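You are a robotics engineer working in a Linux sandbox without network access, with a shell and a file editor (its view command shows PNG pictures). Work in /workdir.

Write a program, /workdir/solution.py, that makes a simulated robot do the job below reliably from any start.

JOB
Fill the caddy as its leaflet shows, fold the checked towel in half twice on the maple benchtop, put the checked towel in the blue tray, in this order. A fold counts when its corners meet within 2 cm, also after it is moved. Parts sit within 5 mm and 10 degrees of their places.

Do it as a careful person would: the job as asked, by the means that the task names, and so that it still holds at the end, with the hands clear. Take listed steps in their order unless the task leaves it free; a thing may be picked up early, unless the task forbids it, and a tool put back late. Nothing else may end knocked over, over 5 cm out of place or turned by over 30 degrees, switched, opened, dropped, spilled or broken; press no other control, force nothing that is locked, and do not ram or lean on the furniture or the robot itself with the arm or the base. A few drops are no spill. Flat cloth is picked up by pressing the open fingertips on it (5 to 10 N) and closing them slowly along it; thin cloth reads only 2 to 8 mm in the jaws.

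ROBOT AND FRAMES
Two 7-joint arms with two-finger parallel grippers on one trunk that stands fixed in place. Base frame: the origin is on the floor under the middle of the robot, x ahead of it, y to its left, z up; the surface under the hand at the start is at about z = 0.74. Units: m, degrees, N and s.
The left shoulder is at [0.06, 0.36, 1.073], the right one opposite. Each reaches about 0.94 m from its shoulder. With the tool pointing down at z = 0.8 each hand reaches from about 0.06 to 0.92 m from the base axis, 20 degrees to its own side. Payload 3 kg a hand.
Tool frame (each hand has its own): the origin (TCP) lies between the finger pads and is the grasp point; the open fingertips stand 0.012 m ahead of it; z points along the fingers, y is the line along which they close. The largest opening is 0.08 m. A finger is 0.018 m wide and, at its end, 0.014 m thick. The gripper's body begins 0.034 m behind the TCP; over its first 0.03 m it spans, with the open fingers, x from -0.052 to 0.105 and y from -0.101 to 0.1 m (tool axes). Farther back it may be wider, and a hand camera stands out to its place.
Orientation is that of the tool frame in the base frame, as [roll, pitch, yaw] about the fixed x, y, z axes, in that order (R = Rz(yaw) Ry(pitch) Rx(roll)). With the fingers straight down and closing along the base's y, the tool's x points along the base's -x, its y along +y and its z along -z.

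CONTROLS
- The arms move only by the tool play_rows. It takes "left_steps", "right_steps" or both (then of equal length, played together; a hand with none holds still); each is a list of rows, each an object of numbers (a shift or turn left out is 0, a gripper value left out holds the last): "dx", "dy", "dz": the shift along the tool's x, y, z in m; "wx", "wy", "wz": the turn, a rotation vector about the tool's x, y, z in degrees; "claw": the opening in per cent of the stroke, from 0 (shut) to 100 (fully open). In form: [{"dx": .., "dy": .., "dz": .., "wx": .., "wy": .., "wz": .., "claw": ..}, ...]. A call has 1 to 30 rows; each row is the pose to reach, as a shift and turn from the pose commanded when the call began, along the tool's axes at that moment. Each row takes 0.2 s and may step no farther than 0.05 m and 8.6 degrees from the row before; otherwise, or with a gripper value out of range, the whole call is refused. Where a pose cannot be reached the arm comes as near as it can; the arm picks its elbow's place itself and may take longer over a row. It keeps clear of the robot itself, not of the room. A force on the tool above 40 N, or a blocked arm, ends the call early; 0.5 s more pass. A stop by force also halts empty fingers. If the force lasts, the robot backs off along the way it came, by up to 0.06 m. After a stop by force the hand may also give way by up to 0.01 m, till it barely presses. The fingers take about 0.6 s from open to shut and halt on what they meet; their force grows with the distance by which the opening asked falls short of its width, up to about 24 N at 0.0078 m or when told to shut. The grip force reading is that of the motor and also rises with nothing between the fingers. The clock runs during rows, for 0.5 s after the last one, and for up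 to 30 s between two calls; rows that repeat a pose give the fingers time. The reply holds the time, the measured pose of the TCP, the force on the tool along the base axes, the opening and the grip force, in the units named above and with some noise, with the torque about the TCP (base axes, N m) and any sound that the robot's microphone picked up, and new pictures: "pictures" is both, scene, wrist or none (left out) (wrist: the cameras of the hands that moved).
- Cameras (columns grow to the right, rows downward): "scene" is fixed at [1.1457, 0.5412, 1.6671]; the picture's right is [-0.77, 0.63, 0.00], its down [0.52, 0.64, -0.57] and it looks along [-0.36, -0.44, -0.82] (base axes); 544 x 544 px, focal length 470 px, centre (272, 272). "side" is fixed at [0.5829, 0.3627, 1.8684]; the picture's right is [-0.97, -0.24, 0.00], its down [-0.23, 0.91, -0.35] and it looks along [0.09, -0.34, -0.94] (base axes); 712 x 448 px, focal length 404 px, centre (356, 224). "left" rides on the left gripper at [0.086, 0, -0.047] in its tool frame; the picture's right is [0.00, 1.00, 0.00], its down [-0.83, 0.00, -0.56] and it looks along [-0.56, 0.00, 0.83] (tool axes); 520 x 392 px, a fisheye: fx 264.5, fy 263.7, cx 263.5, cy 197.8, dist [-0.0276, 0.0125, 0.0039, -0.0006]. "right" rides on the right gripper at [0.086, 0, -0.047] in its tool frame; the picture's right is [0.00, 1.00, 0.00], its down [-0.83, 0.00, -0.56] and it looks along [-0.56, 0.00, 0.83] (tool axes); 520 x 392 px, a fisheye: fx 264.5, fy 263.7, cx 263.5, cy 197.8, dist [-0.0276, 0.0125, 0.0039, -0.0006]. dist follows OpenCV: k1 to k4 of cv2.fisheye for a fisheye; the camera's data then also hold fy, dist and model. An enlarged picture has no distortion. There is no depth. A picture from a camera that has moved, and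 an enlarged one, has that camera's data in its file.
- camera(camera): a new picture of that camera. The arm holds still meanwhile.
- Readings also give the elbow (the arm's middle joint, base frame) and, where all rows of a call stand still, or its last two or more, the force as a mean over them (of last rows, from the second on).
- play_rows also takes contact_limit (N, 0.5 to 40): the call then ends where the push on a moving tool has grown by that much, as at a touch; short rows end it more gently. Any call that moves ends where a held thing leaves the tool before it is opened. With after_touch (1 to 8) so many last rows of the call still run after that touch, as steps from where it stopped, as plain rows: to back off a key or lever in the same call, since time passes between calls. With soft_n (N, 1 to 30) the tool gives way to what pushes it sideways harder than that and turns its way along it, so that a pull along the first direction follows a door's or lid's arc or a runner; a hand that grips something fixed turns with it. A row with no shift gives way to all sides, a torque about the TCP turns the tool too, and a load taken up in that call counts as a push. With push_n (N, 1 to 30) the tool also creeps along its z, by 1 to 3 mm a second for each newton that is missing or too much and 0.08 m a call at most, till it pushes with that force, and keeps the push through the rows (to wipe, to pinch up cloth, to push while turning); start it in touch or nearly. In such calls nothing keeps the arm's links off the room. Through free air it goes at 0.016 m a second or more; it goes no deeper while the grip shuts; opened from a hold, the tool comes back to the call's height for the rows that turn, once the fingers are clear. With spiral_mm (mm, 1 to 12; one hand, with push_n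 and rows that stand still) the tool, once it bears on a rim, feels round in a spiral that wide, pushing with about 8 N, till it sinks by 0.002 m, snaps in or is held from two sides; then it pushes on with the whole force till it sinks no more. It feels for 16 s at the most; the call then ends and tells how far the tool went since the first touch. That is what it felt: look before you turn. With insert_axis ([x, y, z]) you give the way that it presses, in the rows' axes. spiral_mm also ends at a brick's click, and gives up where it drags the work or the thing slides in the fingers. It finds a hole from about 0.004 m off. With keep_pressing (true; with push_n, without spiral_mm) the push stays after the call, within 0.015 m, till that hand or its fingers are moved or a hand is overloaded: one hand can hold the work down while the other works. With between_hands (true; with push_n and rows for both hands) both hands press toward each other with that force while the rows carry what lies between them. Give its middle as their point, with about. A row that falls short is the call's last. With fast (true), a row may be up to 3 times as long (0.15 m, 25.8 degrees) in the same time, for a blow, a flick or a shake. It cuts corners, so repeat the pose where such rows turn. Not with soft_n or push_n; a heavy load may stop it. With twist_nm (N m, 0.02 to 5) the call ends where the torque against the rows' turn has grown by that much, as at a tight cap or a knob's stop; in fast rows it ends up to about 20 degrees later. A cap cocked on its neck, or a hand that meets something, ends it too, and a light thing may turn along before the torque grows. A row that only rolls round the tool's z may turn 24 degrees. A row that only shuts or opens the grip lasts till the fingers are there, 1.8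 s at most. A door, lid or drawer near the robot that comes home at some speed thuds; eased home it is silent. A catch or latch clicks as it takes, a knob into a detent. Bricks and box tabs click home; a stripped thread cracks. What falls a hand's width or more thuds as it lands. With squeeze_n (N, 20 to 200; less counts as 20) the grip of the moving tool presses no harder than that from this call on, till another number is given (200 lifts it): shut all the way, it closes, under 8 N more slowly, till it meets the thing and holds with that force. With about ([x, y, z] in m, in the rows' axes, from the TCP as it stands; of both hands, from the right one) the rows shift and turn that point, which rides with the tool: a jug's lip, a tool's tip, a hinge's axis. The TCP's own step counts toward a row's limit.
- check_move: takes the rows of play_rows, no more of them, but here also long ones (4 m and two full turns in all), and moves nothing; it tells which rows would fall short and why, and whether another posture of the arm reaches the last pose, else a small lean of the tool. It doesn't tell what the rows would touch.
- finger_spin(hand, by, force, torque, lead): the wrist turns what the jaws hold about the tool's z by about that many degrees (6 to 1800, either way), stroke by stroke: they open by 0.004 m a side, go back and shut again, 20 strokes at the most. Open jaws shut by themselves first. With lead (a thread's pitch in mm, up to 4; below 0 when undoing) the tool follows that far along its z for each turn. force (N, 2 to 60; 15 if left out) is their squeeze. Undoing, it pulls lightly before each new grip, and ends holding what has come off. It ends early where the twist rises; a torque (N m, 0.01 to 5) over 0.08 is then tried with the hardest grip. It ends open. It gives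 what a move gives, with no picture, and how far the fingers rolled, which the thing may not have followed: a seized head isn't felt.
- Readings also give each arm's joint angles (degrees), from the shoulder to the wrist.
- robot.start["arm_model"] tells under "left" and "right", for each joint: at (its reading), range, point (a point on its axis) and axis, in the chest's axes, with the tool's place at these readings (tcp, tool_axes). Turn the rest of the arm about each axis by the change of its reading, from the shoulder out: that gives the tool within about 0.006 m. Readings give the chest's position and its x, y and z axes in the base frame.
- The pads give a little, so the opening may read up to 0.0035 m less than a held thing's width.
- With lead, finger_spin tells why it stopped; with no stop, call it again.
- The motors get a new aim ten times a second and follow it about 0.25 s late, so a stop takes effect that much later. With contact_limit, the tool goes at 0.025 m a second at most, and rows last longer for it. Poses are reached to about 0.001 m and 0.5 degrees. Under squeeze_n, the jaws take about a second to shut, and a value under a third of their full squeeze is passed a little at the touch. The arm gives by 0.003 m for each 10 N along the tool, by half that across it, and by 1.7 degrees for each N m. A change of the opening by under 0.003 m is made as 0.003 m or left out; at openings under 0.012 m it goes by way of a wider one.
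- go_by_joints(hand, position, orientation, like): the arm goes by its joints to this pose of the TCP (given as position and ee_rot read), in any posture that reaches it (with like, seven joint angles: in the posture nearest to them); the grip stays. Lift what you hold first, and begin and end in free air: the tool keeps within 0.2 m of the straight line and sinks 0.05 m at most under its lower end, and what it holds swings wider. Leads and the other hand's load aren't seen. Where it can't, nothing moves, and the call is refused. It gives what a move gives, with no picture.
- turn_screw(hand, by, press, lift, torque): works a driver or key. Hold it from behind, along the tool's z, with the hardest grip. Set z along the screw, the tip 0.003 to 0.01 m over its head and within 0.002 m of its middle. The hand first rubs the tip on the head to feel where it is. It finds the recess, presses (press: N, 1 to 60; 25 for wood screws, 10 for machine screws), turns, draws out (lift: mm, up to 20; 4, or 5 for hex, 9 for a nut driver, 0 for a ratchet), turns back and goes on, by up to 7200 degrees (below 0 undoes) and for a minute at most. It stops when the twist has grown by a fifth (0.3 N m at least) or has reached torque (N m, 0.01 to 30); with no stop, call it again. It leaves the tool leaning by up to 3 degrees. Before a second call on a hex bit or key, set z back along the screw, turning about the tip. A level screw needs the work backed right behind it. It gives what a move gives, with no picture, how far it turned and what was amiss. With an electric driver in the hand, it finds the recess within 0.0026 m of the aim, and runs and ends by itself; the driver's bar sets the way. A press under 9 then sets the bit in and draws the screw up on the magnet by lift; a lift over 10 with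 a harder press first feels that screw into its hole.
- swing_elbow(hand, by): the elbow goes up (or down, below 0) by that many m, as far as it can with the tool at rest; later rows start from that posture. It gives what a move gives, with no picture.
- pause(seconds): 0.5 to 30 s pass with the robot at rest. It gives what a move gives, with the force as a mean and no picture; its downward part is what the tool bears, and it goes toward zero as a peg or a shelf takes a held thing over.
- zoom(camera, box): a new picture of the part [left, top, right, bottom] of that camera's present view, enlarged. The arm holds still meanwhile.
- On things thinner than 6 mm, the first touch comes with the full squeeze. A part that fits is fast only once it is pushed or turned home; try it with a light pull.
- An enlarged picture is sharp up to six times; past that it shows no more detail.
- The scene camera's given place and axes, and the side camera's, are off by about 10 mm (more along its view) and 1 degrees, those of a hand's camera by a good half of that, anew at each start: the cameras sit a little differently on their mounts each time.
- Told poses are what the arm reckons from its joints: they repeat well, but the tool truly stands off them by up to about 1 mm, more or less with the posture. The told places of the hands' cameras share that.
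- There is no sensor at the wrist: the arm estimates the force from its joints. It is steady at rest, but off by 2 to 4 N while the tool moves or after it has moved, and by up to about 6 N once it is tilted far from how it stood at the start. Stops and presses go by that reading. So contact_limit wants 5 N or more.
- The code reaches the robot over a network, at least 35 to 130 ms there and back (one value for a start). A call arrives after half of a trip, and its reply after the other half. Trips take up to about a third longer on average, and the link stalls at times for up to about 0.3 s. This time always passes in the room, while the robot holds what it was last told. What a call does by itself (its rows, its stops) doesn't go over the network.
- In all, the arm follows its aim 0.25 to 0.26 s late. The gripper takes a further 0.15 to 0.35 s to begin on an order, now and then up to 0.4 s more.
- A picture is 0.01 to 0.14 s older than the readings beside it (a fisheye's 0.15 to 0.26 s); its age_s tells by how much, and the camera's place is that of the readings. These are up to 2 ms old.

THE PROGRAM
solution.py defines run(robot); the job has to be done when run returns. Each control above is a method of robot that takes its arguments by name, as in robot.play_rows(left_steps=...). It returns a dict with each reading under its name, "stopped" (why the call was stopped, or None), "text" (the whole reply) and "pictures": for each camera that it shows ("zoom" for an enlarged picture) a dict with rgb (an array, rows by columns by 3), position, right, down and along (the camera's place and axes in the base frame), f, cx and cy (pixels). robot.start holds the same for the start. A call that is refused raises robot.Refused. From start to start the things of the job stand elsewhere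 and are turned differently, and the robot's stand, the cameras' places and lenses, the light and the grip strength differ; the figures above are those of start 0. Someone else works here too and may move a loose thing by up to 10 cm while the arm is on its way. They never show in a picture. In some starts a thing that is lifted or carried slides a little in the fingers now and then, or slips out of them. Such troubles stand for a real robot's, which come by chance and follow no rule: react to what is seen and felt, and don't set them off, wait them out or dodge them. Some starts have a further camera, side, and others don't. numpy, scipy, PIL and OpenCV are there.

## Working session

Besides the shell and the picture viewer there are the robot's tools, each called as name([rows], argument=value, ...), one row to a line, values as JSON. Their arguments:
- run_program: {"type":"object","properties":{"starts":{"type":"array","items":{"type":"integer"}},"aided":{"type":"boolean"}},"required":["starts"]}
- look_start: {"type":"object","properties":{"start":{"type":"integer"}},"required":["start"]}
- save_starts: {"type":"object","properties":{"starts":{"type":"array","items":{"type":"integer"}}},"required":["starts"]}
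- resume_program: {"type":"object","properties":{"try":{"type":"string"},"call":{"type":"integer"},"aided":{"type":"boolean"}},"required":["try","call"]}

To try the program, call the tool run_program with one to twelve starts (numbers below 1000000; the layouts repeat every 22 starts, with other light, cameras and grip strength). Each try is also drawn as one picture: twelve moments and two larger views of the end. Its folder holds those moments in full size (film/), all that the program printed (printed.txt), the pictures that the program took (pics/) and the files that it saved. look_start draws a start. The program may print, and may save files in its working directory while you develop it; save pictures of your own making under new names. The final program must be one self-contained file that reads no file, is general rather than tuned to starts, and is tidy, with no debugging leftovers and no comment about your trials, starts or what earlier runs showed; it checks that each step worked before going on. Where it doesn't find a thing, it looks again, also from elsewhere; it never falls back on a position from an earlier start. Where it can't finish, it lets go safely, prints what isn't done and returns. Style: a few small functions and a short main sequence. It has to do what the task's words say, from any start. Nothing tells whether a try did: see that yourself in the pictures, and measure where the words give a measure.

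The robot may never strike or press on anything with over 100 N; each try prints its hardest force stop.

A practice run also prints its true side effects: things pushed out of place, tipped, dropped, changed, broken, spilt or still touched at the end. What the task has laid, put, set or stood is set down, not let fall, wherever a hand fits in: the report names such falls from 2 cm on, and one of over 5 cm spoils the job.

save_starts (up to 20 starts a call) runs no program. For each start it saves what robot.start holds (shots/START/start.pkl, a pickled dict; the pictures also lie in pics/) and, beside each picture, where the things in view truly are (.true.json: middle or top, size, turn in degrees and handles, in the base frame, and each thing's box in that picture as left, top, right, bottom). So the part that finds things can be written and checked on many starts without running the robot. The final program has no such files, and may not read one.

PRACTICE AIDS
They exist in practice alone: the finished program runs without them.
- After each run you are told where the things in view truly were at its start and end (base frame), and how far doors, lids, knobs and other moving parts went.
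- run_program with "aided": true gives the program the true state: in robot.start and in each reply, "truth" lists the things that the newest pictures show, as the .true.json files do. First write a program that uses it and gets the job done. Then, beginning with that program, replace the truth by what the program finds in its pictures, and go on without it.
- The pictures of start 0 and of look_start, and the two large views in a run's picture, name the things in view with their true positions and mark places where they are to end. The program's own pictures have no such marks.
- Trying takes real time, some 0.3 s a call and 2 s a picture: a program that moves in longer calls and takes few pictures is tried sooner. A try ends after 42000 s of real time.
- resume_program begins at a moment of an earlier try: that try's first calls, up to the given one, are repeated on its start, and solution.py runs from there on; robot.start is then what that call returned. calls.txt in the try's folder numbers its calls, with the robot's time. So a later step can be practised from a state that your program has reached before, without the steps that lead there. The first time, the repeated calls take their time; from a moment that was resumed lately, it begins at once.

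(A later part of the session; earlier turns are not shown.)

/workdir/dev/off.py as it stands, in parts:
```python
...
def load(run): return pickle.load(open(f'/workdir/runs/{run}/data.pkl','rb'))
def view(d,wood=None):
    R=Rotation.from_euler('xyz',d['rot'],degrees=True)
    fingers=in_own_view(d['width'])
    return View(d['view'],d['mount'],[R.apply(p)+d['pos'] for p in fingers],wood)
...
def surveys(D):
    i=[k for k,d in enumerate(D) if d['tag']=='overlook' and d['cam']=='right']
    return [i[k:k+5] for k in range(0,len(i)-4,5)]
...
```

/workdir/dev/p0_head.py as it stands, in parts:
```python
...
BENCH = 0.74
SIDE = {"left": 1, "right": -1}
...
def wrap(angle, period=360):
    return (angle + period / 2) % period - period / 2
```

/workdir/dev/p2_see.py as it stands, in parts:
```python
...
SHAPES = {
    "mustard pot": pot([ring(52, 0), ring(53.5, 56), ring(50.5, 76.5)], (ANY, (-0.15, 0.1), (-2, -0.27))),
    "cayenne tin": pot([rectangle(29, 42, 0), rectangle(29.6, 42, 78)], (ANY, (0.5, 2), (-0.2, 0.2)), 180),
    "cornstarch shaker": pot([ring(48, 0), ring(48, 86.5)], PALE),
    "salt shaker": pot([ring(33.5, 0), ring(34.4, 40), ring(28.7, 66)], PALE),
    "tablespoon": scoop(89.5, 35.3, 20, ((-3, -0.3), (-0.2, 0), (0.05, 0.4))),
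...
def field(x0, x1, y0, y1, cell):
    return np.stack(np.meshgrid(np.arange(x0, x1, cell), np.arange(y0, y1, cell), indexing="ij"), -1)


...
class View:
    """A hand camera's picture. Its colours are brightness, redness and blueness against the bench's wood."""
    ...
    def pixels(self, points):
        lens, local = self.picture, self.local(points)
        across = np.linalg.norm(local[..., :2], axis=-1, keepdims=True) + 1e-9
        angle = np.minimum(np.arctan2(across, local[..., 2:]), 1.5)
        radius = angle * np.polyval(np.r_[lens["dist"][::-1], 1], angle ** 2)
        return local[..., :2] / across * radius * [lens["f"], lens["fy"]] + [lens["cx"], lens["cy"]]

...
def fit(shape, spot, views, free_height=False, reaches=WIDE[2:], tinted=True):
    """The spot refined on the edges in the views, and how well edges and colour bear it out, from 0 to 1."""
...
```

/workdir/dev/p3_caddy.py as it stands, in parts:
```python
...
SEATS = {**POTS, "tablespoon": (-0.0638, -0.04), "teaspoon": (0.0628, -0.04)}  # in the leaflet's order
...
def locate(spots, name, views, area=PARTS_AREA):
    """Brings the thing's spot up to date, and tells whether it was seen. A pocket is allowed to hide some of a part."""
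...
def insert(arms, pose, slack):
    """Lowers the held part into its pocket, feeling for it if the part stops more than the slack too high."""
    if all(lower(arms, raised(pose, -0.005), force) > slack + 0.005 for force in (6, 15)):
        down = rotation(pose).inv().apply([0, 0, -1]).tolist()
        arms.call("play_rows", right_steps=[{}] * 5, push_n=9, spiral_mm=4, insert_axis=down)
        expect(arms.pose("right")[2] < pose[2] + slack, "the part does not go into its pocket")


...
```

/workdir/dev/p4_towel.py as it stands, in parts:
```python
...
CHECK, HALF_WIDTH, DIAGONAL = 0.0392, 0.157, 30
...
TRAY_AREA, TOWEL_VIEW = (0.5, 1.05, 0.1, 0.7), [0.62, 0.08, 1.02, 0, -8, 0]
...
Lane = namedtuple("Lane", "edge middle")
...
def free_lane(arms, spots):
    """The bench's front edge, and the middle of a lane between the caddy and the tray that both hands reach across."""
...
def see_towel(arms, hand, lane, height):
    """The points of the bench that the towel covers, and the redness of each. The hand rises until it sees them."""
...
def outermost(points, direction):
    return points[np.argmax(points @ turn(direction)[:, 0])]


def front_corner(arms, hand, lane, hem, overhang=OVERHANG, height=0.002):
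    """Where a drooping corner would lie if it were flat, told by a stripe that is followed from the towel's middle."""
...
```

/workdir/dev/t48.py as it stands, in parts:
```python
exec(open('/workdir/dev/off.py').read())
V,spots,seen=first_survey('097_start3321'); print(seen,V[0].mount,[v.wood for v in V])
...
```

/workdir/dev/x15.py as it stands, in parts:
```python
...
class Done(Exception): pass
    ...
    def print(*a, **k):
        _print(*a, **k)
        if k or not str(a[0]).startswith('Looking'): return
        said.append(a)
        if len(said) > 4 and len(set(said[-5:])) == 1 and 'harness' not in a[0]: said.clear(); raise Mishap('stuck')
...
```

View /workdir/view/m.png

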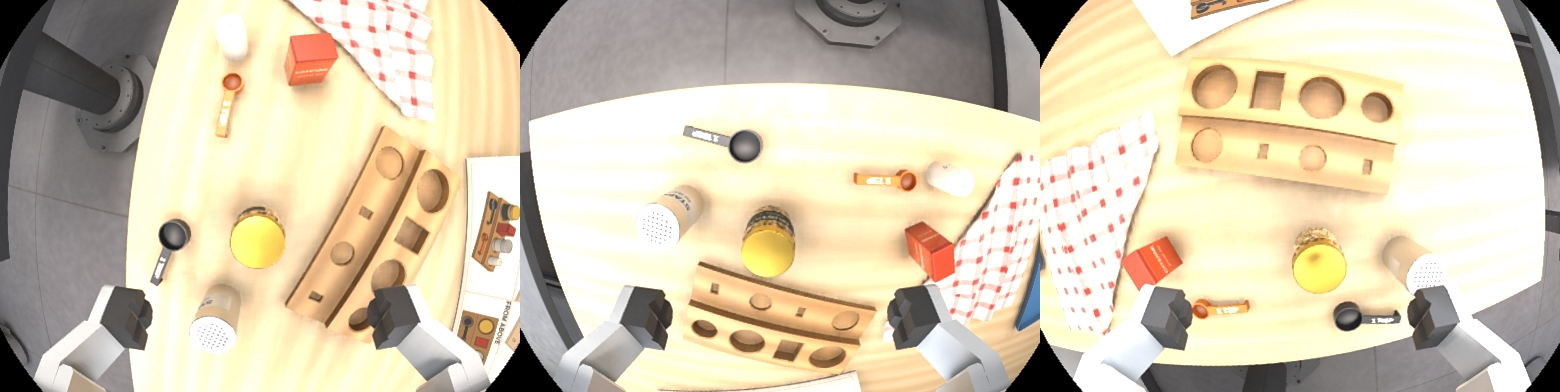

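```bash
cd /workdir; cat > dev/t49.py <<'E'
exec(open('/workdir/dev/off.py').read())
S={}
for p in glob.glob('/workdir/shots/*/pics/000_right.png')+glob.glob('/workdir/runs/*/pics/000_right.png'): S[int(re.findall(r'(\d+)/pics',p)[0])]=p
out=[]
for s,p in S.items():
    for cam in SIDE:
        q=p.replace('right',cam); d=json.load(open(q[:-4]+'.json')); rgb=cv2.imread(q)[...,::-1]
        v=View.__new__(View); v.picture,v.mount,v.axes=d,np.zeros(6),np.array([d[a] for a in('right','down','along')])
        px=v.pixels(np.insert(field(0.55,0.8,-.6,.6,.006),2,BENCH,-1)).reshape(-1,2).astype(int); px=px[(px[:,1]>0)&(px[:,1]<250)&(abs(px[:,0]-260)<200)]
        c=rgb[px[:,1],px[:,0]]; out.append((s,cam[0],*np.percentile(c,65,0).astype(int).tolist(),round(float((c[:,0]>251).mean()),2)))
out.sort(key=lambda o:-o[3]); print(len(out)); print(out[:int(sys.argv[1])]); print(out[-6:]); print(np.percentile([o[3] for o in out],[5,25,50,75,95]))
rg=np.log([[o[2]/o[3],o[4]/o[3]] for o in out]); print(np.percentile(rg,[0,5,50,95,100],0).T)
E
python dev/t49.py 12
```

```text
120
[(3321, 'r', 255, 255, 229, 0.85), (24, 'l', 255, 245, 184, 0.69), (20, 'r', 255, 244, 207, 0.67), (2220, 'r', 255, 242, 196, 0.89), (2210, 'r', 253, 230, 190, 0.49), (15, 'r', 243, 219, 182, 0.31), (2201, 'r', 240, 216, 171, 0.17), (13, 'r', 228, 214, 179, 0.0), (2211, 'r', 228, 208, 186, 0.01), (17, 'r', 241, 207, 157, 0.0), (2200, 'r', 232, 207, 176, 0.01), (24, 'r', 244, 201, 147, 0.18)]
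[(2204, 'l', 113, 93, 80, 0.0), (11, 'l', 103, 88, 73, 0.0), (12, 'l', 100, 86, 71, 0.0), (3315, 'l', 95, 84, 71, 0.0), (7, 'l', 100, 82, 67, 0.0), (2207, 'l', 90, 79, 68, 0.0)]
[ 93.95 122.   147.   174.25 216.15]
[[ 0.     0.068  0.147  0.221  0.336]
 [-0.357 -0.274 -0.194 -0.131 -0.072]]
```

save_starts(starts=[5000,5001,5002,5003,5004,5005,5006,5007,5008,5009,5010,5011,5012,5013,5014,5015,5016,5017,5018,5019])

```text
shots/5000: start.pkl, pics/000_scene.true.json, pics/000_right.true.json, pics/000_left.true.json, pics/000_side.true.json
shots/5001: start.pkl, pics/000_scene.true.json, pics/000_right.true.json, pics/000_left.true.json, pics/000_side.true.json
shots/5002: start.pkl, pics/000_scene.true.json, pics/000_right.true.json, pics/000_left.true.json, pics/000_side.true.json
shots/5003: start.pkl, pics/000_scene.true.json, pics/000_right.true.json, pics/000_left.true.json, pics/000_side.true.json
shots/5004: start.pkl, pics/000_scene.true.json, pics/000_right.true.json, pics/000_left.true.json, pics/000_side.true.json
shots/5005: start.pkl, pics/000_scene.true.json, pics/000_right.true.json, pics/000_left.true.json, pics/000_side.true.json
shots/5006: start.pkl, pics/000_scene.true.json, pics/000_right.true.json, pics/000_left.true.json, pics/000_side.true.json
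shots/5007: start.pkl, pics/000_scene.true.json, pics/000_right.true.json, pics/000_left.true.json, pics/000_side.true.json
shots/5008: start.pkl, pics/000_scene.true.json, pics/000_right.true.json, pics/000_left.true.json, pics/000_side.true.json
shots/5009: start.pkl, pics/000_scene.true.json, pics/000_right.true.json, pics/000_left.true.json, pics/000_side.true.json
shots/5010: start.pkl, pics/000_scene.true.json, pics/000_right.true.json, pics/000_left.true.json, pics/000_side.true.json
shots/5011: start.pkl, pics/000_scene.true.json, pics/000_right.true.json, pics/000_left.true.json, pics/000_side.true.json
shots/5012: start.pkl, pics/000_scene.true.json, pics/000_right.true.json, pics/000_left.true.json, pics/000_side.true.json
shots/5013: start.pkl, pics/000_scene.true.json, pics/000_right.true.json, pics/000_left.true.json, pics/000_side.true.json
shots/5014: start.pkl, pics/000_scene.true.json, pics/000_right.true.json, pics/000_left.true.json, pics/000_side.true.json
shots/5015: start.pkl, pics/000_scene.true.json, pics/000_right.true.json, pics/000_left.true.json, pics/000_side.true.json
shots/5016: start.pkl, pics/000_scene.true.json, pics/000_right.true.json, pics/000_left.true.json, pics/000_side.true.json
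shots/5017: start.pkl, pics/000_scene.true.json, pics/000_right.true.json, pics/000_left.true.json, pics/000_side.true.json
shots/5018: start.pkl, pics/000_scene.true.json, pics/000_right.true.json, pics/000_left.true.json, pics/000_side.true.json
shots/5019: start.pkl, pics/000_scene.true.json, pics/000_right.true.json, pics/000_left.true.json, pics/000_side.true.json
```

save_starts(starts=[5020,5021,5022,5023,5024,5025,5026,5027,5028,5029,5030,5031,5032,5033,5034,5035,5036,5037,5038,5039])

```text
shots/5020: start.pkl, pics/000_scene.true.json, pics/000_right.true.json, pics/000_left.true.json, pics/000_side.true.json
shots/5021: start.pkl, pics/000_scene.true.json, pics/000_right.true.json, pics/000_left.true.json, pics/000_side.true.json
shots/5022: start.pkl, pics/000_scene.true.json, pics/000_right.true.json, pics/000_left.true.json, pics/000_side.true.json
shots/5023: start.pkl, pics/000_scene.true.json, pics/000_right.true.json, pics/000_left.true.json, pics/000_side.true.json
shots/5024: start.pkl, pics/000_scene.true.json, pics/000_right.true.json, pics/000_left.true.json, pics/000_side.true.json
shots/5025: start.pkl, pics/000_scene.true.json, pics/000_right.true.json, pics/000_left.true.json, pics/000_side.true.json
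shots/5026: start.pkl, pics/000_scene.true.json, pics/000_right.true.json, pics/000_left.true.json, pics/000_side.true.json
shots/5027: start.pkl, pics/000_scene.true.json, pics/000_right.true.json, pics/000_left.true.json, pics/000_side.true.json
shots/5028: start.pkl, pics/000_scene.true.json, pics/000_right.true.json, pics/000_left.true.json, pics/000_side.true.json
shots/5029: start.pkl, pics/000_scene.true.json, pics/000_right.true.json, pics/000_left.true.json, pics/000_side.true.json
shots/5030: start.pkl, pics/000_scene.true.json, pics/000_right.true.json, pics/000_left.true.json, pics/000_side.true.json
shots/5031: start.pkl, pics/000_scene.true.json, pics/000_right.true.json, pics/000_left.true.json, pics/000_side.true.json
shots/5032: start.pkl, pics/000_scene.true.json, pics/000_right.true.json, pics/000_left.true.json, pics/000_side.true.json
shots/5033: start.pkl, pics/000_scene.true.json, pics/000_right.true.json, pics/000_left.true.json, pics/000_side.true.json
shots/5034: start.pkl, pics/000_scene.true.json, pics/000_right.true.json, pics/000_left.true.json, pics/000_side.true.json
shots/5035: start.pkl, pics/000_scene.true.json, pics/000_right.true.json, pics/000_left.true.json, pics/000_side.true.json
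shots/5036: start.pkl, pics/000_scene.true.json, pics/000_right.true.json, pics/000_left.true.json, pics/000_side.true.json
shots/5037: start.pkl, pics/000_scene.true.json, pics/000_right.true.json, pics/000_left.true.json, pics/000_side.true.json
shots/5038: start.pkl, pics/000_scene.true.json, pics/000_right.true.json, pics/000_left.true.json, pics/000_side.true.json
shots/5039: start.pkl, pics/000_scene.true.json, pics/000_right.true.json, pics/000_left.true.json, pics/000_side.true.json
```

save_starts(starts=[5040,5041,5042,5043,5044,5045,5046,5047,5048,5049,5050,5051,5052,5053,5054,5055,5056,5057,5058,5059])

```text
shots/5040: start.pkl, pics/000_scene.true.json, pics/000_right.true.json, pics/000_left.true.json, pics/000_side.true.json
shots/5041: start.pkl, pics/000_scene.true.json, pics/000_right.true.json, pics/000_left.true.json, pics/000_side.true.json
shots/5042: start.pkl, pics/000_scene.true.json, pics/000_right.true.json, pics/000_left.true.json, pics/000_side.true.json
shots/5043: start.pkl, pics/000_scene.true.json, pics/000_right.true.json, pics/000_left.true.json, pics/000_side.true.json
shots/5044: start.pkl, pics/000_scene.true.json, pics/000_right.true.json, pics/000_left.true.json, pics/000_side.true.json
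shots/5045: start.pkl, pics/000_scene.true.json, pics/000_right.true.json, pics/000_left.true.json, pics/000_side.true.json
shots/5046: start.pkl, pics/000_scene.true.json, pics/000_right.true.json, pics/000_left.true.json, pics/000_side.true.json
shots/5047: start.pkl, pics/000_scene.true.json, pics/000_right.true.json, pics/000_left.true.json, pics/000_side.true.json
shots/5048: start.pkl, pics/000_scene.true.json, pics/000_right.true.json, pics/000_left.true.json, pics/000_side.true.json
shots/5049: start.pkl, pics/000_scene.true.json, pics/000_right.true.json, pics/000_left.true.json, pics/000_side.true.json
shots/5050: start.pkl, pics/000_scene.true.json, pics/000_right.true.json, pics/000_left.true.json, pics/000_side.true.json
shots/5051: start.pkl, pics/000_scene.true.json, pics/000_right.true.json, pics/000_left.true.json, pics/000_side.true.json
shots/5052: start.pkl, pics/000_scene.true.json, pics/000_right.true.json, pics/000_left.true.json, pics/000_side.true.json
shots/5053: start.pkl, pics/000_scene.true.json, pics/000_right.true.json, pics/000_left.true.json, pics/000_side.true.json
shots/5054: start.pkl, pics/000_scene.true.json, pics/000_right.true.json, pics/000_left.true.json, pics/000_side.true.json
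shots/5055: start.pkl, pics/000_scene.true.json, pics/000_right.true.json, pics/000_left.true.json, pics/000_side.true.json
shots/5056: start.pkl, pics/000_scene.true.json, pics/000_right.true.json, pics/000_left.true.json, pics/000_side.true.json
shots/5057: start.pkl, pics/000_scene.true.json, pics/000_right.true.json, pics/000_left.true.json, pics/000_side.true.json
shots/5058: start.pkl, pics/000_scene.true.json, pics/000_right.true.json, pics/000_left.true.json, pics/000_side.true.json
shots/5059: start.pkl, pics/000_scene.true.json, pics/000_right.true.json, pics/000_left.true.json, pics/000_side.true.json
```

save_starts(starts=[5060,5061,5062,5063,5064,5065,5066,5067,5068,5069,5070,5071,5072,5073,5074,5075,5076,5077,5078,5079])

```text
shots/5060: start.pkl, pics/000_scene.true.json, pics/000_right.true.json, pics/000_left.true.json, pics/000_side.true.json
shots/5061: start.pkl, pics/000_scene.true.json, pics/000_right.true.json, pics/000_left.true.json, pics/000_side.true.json
shots/5062: start.pkl, pics/000_scene.true.json, pics/000_right.true.json, pics/000_left.true.json, pics/000_side.true.json
shots/5063: start.pkl, pics/000_scene.true.json, pics/000_right.true.json, pics/000_left.true.json, pics/000_side.true.json
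shots/5064: start.pkl, pics/000_scene.true.json, pics/000_right.true.json, pics/000_left.true.json, pics/000_side.true.json
shots/5065: start.pkl, pics/000_scene.true.json, pics/000_right.true.json, pics/000_left.true.json, pics/000_side.true.json
shots/5066: start.pkl, pics/000_scene.true.json, pics/000_right.true.json, pics/000_left.true.json, pics/000_side.true.json
shots/5067: start.pkl, pics/000_scene.true.json, pics/000_right.true.json, pics/000_left.true.json, pics/000_side.true.json
shots/5068: start.pkl, pics/000_scene.true.json, pics/000_right.true.json, pics/000_left.true.json, pics/000_side.true.json
shots/5069: start.pkl, pics/000_scene.true.json, pics/000_right.true.json, pics/000_left.true.json, pics/000_side.true.json
shots/5070: start.pkl, pics/000_scene.true.json, pics/000_right.true.json, pics/000_left.true.json, pics/000_side.true.json
shots/5071: start.pkl, pics/000_scene.true.json, pics/000_right.true.json, pics/000_left.true.json, pics/000_side.true.json
shots/5072: start.pkl, pics/000_scene.true.json, pics/000_right.true.json, pics/000_left.true.json, pics/000_side.true.json
shots/5073: start.pkl, pics/000_scene.true.json, pics/000_right.true.json, pics/000_left.true.json, pics/000_side.true.json
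shots/5074: start.pkl, pics/000_scene.true.json, pics/000_right.true.json, pics/000_left.true.json, pics/000_side.true.json
shots/5075: start.pkl, pics/000_scene.true.json, pics/000_right.true.json, pics/000_left.true.json, pics/000_side.true.json
shots/5076: start.pkl, pics/000_scene.true.json, pics/000_right.true.json, pics/000_left.true.json, pics/000_side.true.json
shots/5077: start.pkl, pics/000_scene.true.json, pics/000_right.true.json, pics/000_left.true.json, pics/000_side.true.json
shots/5078: start.pkl, pics/000_scene.true.json, pics/000_right.true.json, pics/000_left.true.json, pics/000_side.true.json
shots/5079: start.pkl, pics/000_scene.true.json, pics/000_right.true.json, pics/000_left.true.json, pics/000_side.true.json
```

save_starts(starts=[5080,5081,5082,5083,5084,5085,5086,5087,5088,5089,5090,5091,5092,5093,5094,5095,5096,5097,5098,5099])

```text
shots/5080: start.pkl, pics/000_scene.true.json, pics/000_right.true.json, pics/000_left.true.json, pics/000_side.true.json
shots/5081: start.pkl, pics/000_scene.true.json, pics/000_right.true.json, pics/000_left.true.json, pics/000_side.true.json
shots/5082: start.pkl, pics/000_scene.true.json, pics/000_right.true.json, pics/000_left.true.json, pics/000_side.true.json
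shots/5083: start.pkl, pics/000_scene.true.json, pics/000_right.true.json, pics/000_left.true.json, pics/000_side.true.json
shots/5084: start.pkl, pics/000_scene.true.json, pics/000_right.true.json, pics/000_left.true.json, pics/000_side.true.json
shots/5085: start.pkl, pics/000_scene.true.json, pics/000_right.true.json, pics/000_left.true.json, pics/000_side.true.json
shots/5086: start.pkl, pics/000_scene.true.json, pics/000_right.true.json, pics/000_left.true.json, pics/000_side.true.json
shots/5087: start.pkl, pics/000_scene.true.json, pics/000_right.true.json, pics/000_left.true.json, pics/000_side.true.json
shots/5088: start.pkl, pics/000_scene.true.json, pics/000_right.true.json, pics/000_left.true.json, pics/000_side.true.json
shots/5089: start.pkl, pics/000_scene.true.json, pics/000_right.true.json, pics/000_left.true.json, pics/000_side.true.json
shots/5090: start.pkl, pics/000_scene.true.json, pics/000_right.true.json, pics/000_left.true.json, pics/000_side.true.json
shots/5091: start.pkl, pics/000_scene.true.json, pics/000_right.true.json, pics/000_left.true.json, pics/000_side.true.json
shots/5092: start.pkl, pics/000_scene.true.json, pics/000_right.true.json, pics/000_left.true.json, pics/000_side.true.json
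shots/5093: start.pkl, pics/000_scene.true.json, pics/000_right.true.json, pics/000_left.true.json, pics/000_side.true.json
shots/5094: start.pkl, pics/000_scene.true.json, pics/000_right.true.json, pics/000_left.true.json, pics/000_side.true.json
shots/5095: start.pkl, pics/000_scene.true.json, pics/000_right.true.json, pics/000_left.true.json, pics/000_side.true.json
shots/5096: start.pkl, pics/000_scene.true.json, pics/000_right.true.json, pics/000_left.true.json, pics/000_side.true.json
shots/5097: start.pkl, pics/000_scene.true.json, pics/000_right.true.json, pics/000_left.true.json, pics/000_side.true.json
shots/5098: start.pkl, pics/000_scene.true.json, pics/000_right.true.json, pics/000_left.true.json, pics/000_side.true.json
shots/5099: start.pkl, pics/000_scene.true.json, pics/000_right.true.json, pics/000_left.true.json, pics/000_side.true.json
```

```bash
cd /workdir && python dev/t49.py 20
```

```text
320
[(3321, 'r', 255, 255, 229, 0.85), (24, 'l', 255, 245, 184, 0.69), (20, 'r', 255, 244, 207, 0.67), (2220, 'r', 255, 242, 196, 0.89), (5058, 'r', 254, 239, 195, 0.52), (5019, 'r', 255, 237, 183, 0.56), (2210, 'r', 253, 230, 190, 0.49), (5062, 'r', 247, 227, 184, 0.0), (5000, 'r', 244, 222, 192, 0.14), (5093, 'r', 240, 222, 180, 0.0), (15, 'r', 243, 219, 182, 0.31), (5015, 'r', 252, 217, 167, 0.41), (2201, 'r', 240, 216, 171, 0.17), (13, 'r', 228, 214, 179, 0.0), (5088, 'r', 231, 209, 173, 0.06), (2211, 'r', 228, 208, 186, 0.01), (17, 'r', 241, 207, 157, 0.0), (2200, 'r', 232, 207, 176, 0.01), (5081, 'r', 236, 205, 171, 0.25), (5017, 'r', 228, 204, 173, 0.03)]
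[(5078, 'l', 103, 85, 67, 0.0), (3315, 'l', 95, 84, 71, 0.0), (7, 'l', 100, 82, 67, 0.0), (2207, 'l', 90, 79, 68, 0.0), (5061, 'l', 88, 75, 60, 0.0), (5063, 'l', 81, 69, 58, 0.0)]
[ 93.95 121.75 144.   167.   207.05]
[[ 0.     0.084  0.148  0.218  0.347]
 [-0.357 -0.272 -0.198 -0.133 -0.039]]
```

```bash
cd /workdir
cat > dev/t50.py <<'E'
# synthetic overexposure: survey + towel perception against the unscaled result.  t50.py RUNNO n level...
exec(open('/workdir/dev/off.py').read())
def scaled(D,cam,level):
    first=next(d for d in D if d['cam']==cam); g=level/(np.exp(view(first).wood[0])-10) if level else 1
    def mk(d,w): return view({**d,'view':{**d['view'],'rgb':np.clip(d['view']['rgb']*float(g),0,255).astype(np.uint8)}},w)
    w=mk(first,None).wood; return lambda d: mk(d,w)
class A:
    def __init__(s,v): s.v=v
    def look(s,h): return s.v
    def pose(s,h): return np.zeros(6)
    def move(s,*a,**k): pass
def perceive(D,level):
    mk={c:scaled(D,c,level) for c in SIDE}; V=[mk['right'](D[i]) for i in surveys(D)[0]]; spots={}; lane=Lane(0.53,0.04); T=[]
    q=[round(fit(SHAPES[n],spots[n],V).quality*100) if locate(spots,n,V) else 0 for n in ('caddy',*SEATS)]
    L=[mk['left'](d) for d in D if d['cam']=='left' and d['tag']=='overlook'][:5]; q.append(round(fit(SHAPES['tray'],spots['tray'],L).quality*100) if locate(spots,'tray',L,TRAY_AREA) else 0)
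    for d in D:
        try:
            if d['tag']=='free_lane': T.append(np.r_[free_lane(A(mk['right'](d)),spots).edge,0])
            if d['tag']=='pinch_corner':
                f='fold_sideways' in d['who']; T.append(outermost(see_towel(A(mk[d['cam']](d)),d['cam'],lane,.008 if f else .002)[0],-45 if f else 135 if d['cam']=='right' else 65))
            if d['tag'] in('drag','see_corner'): T.append(front_corner(A(mk[d['cam']](d)),d['cam'],lane,'other'))
        except (Mishap,KeyError): T.append(np.array([9,9.]))
    return q,spots,np.array(T),V[0].wood
def job(run):
    D=load(run); q0,s0,T0,w0=perceive(D,0); out=f'{run} {q0} {w0}'
    for level in map(int,sys.argv[3:]):
        q,s,T,w=perceive(D,level); e=np.hypot(wrap((T-T0)[:,0],CHECK),(T-T0)[:,1])*1000
        out+=f'\n  {level} {q} off {max(np.hypot(*(s[n]-s0[n])[:2]) for n in s)*1000:.1f} dw {(w-w0)[1:].round(2)} towel {len(e)} worst {np.sort(np.minimum(e,999))[::-1][:5].astype(int)}'
    return out
if __name__=='__main__':
    for o in Pool(2).map(job,[os.path.basename(r) for r in sorted(glob.glob(f'/workdir/runs/{sys.argv[1]}_*'))][:int(sys.argv[2])]): print(o)
E
python dev/t50.py 085 4 230 245 262 2>&1 | tail -20
```

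```text
085_start2200 [75, 84, 88, 76, 77, 86, 79, 90] [ 5.179  0.129 -0.192]
  230 [74, 86, 87, 83, 60, 83, 48, 91] off 0.5 dw [ 0.01 -0.01] towel 26 worst [18  1  1  1  0]
  245 [73, 83, 85, 82, 50, 83, 45, 90] off 0.5 dw [-0.09 -0.01] towel 26 worst [40  7  2  1  0]
  262 [72, 83, 86, 0, 0, 82, 0, 90] off 0.2 dw [-0.13  0.01] towel 26 worst [40 37 14  8  2]
085_start2211 [72, 78, 90, 80, 82, 84, 74, 87] [ 5.196  0.108 -0.153]
  230 [72, 82, 89, 84, 83, 80, 61, 87] off 0.2 dw [ 0.01 -0.01] towel 20 worst [1 0 0 0 0]
  245 [72, 82, 89, 80, 82, 79, 50, 87] off 0.2 dw [ 0.   -0.01] towel 20 worst [16  1  1  0  0]
  262 [71, 82, 88, 73, 79, 77, 41, 87] off 0.3 dw [-0.   -0.01] towel 20 worst [37  8  2  0  0]
085_start2212 [76, 79, 80, 71, 92, 81, 76, 91] [ 5.143  0.115 -0.191]
  230 [76, 79, 80, 78, 89, 79, 53, 90] off 0.3 dw [-0.   -0.01] towel 26 worst [1 1 1 0 0]
  245 [76, 80, 80, 74, 85, 80, 44, 90] off 0.4 dw [-0.04 -0.01] towel 26 worst [1 1 0 0 0]
  262 [75, 81, 79, 65, 83, 79, 40, 90] off 0.5 dw [-0.11  0.  ] towel 26 worst [1 1 1 0 0]
085_start2213 [73, 81, 77, 75, 85, 84, 82, 91] [ 4.979  0.137 -0.219]
  230 [72, 83, 75, 76, 75, 83, 45, 91] off 0.7 dw [-0.   -0.01] towel 24 worst [1 1 1 0 0]
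  245 [71, 81, 74, 67, 72, 81, 36, 91] off 0.8 dw [-0.03 -0.01] towel 24 worst [1 1 1 1 0]
  262 [70, 80, 72, 0, 0, 80, 0, 91] off 0.6 dw [-0.14  0.02] towel 24 worst [204  23   7   1   1]
```

```bash
cd /workdir && ls && cmp solution.py dev/clean_097.txt && echo same && wc -l solution.py && cat dev/mk.sh
```

```text
dev
pics
runs
shots
solution.py
start0
view
same
1146 solution.py
#!/bin/bash
# mk.sh [x-file]: no argument = final program; else logging + that experiment
cd /workdir/dev
python - "$@" <<'PY'
import sys, glob, ast
files = sorted(glob.glob('p[0-9]_*.py')) + (['dbg.py'] + sys.argv[1:] if sys.argv[1:] else [])
text = '\n\n\n'.join(open(f).read().strip('\n') for f in files) + '\n'
ast.parse(text); open('../solution.py', 'w').write(text); print(text.count('\n'), 'lines')
PY
```

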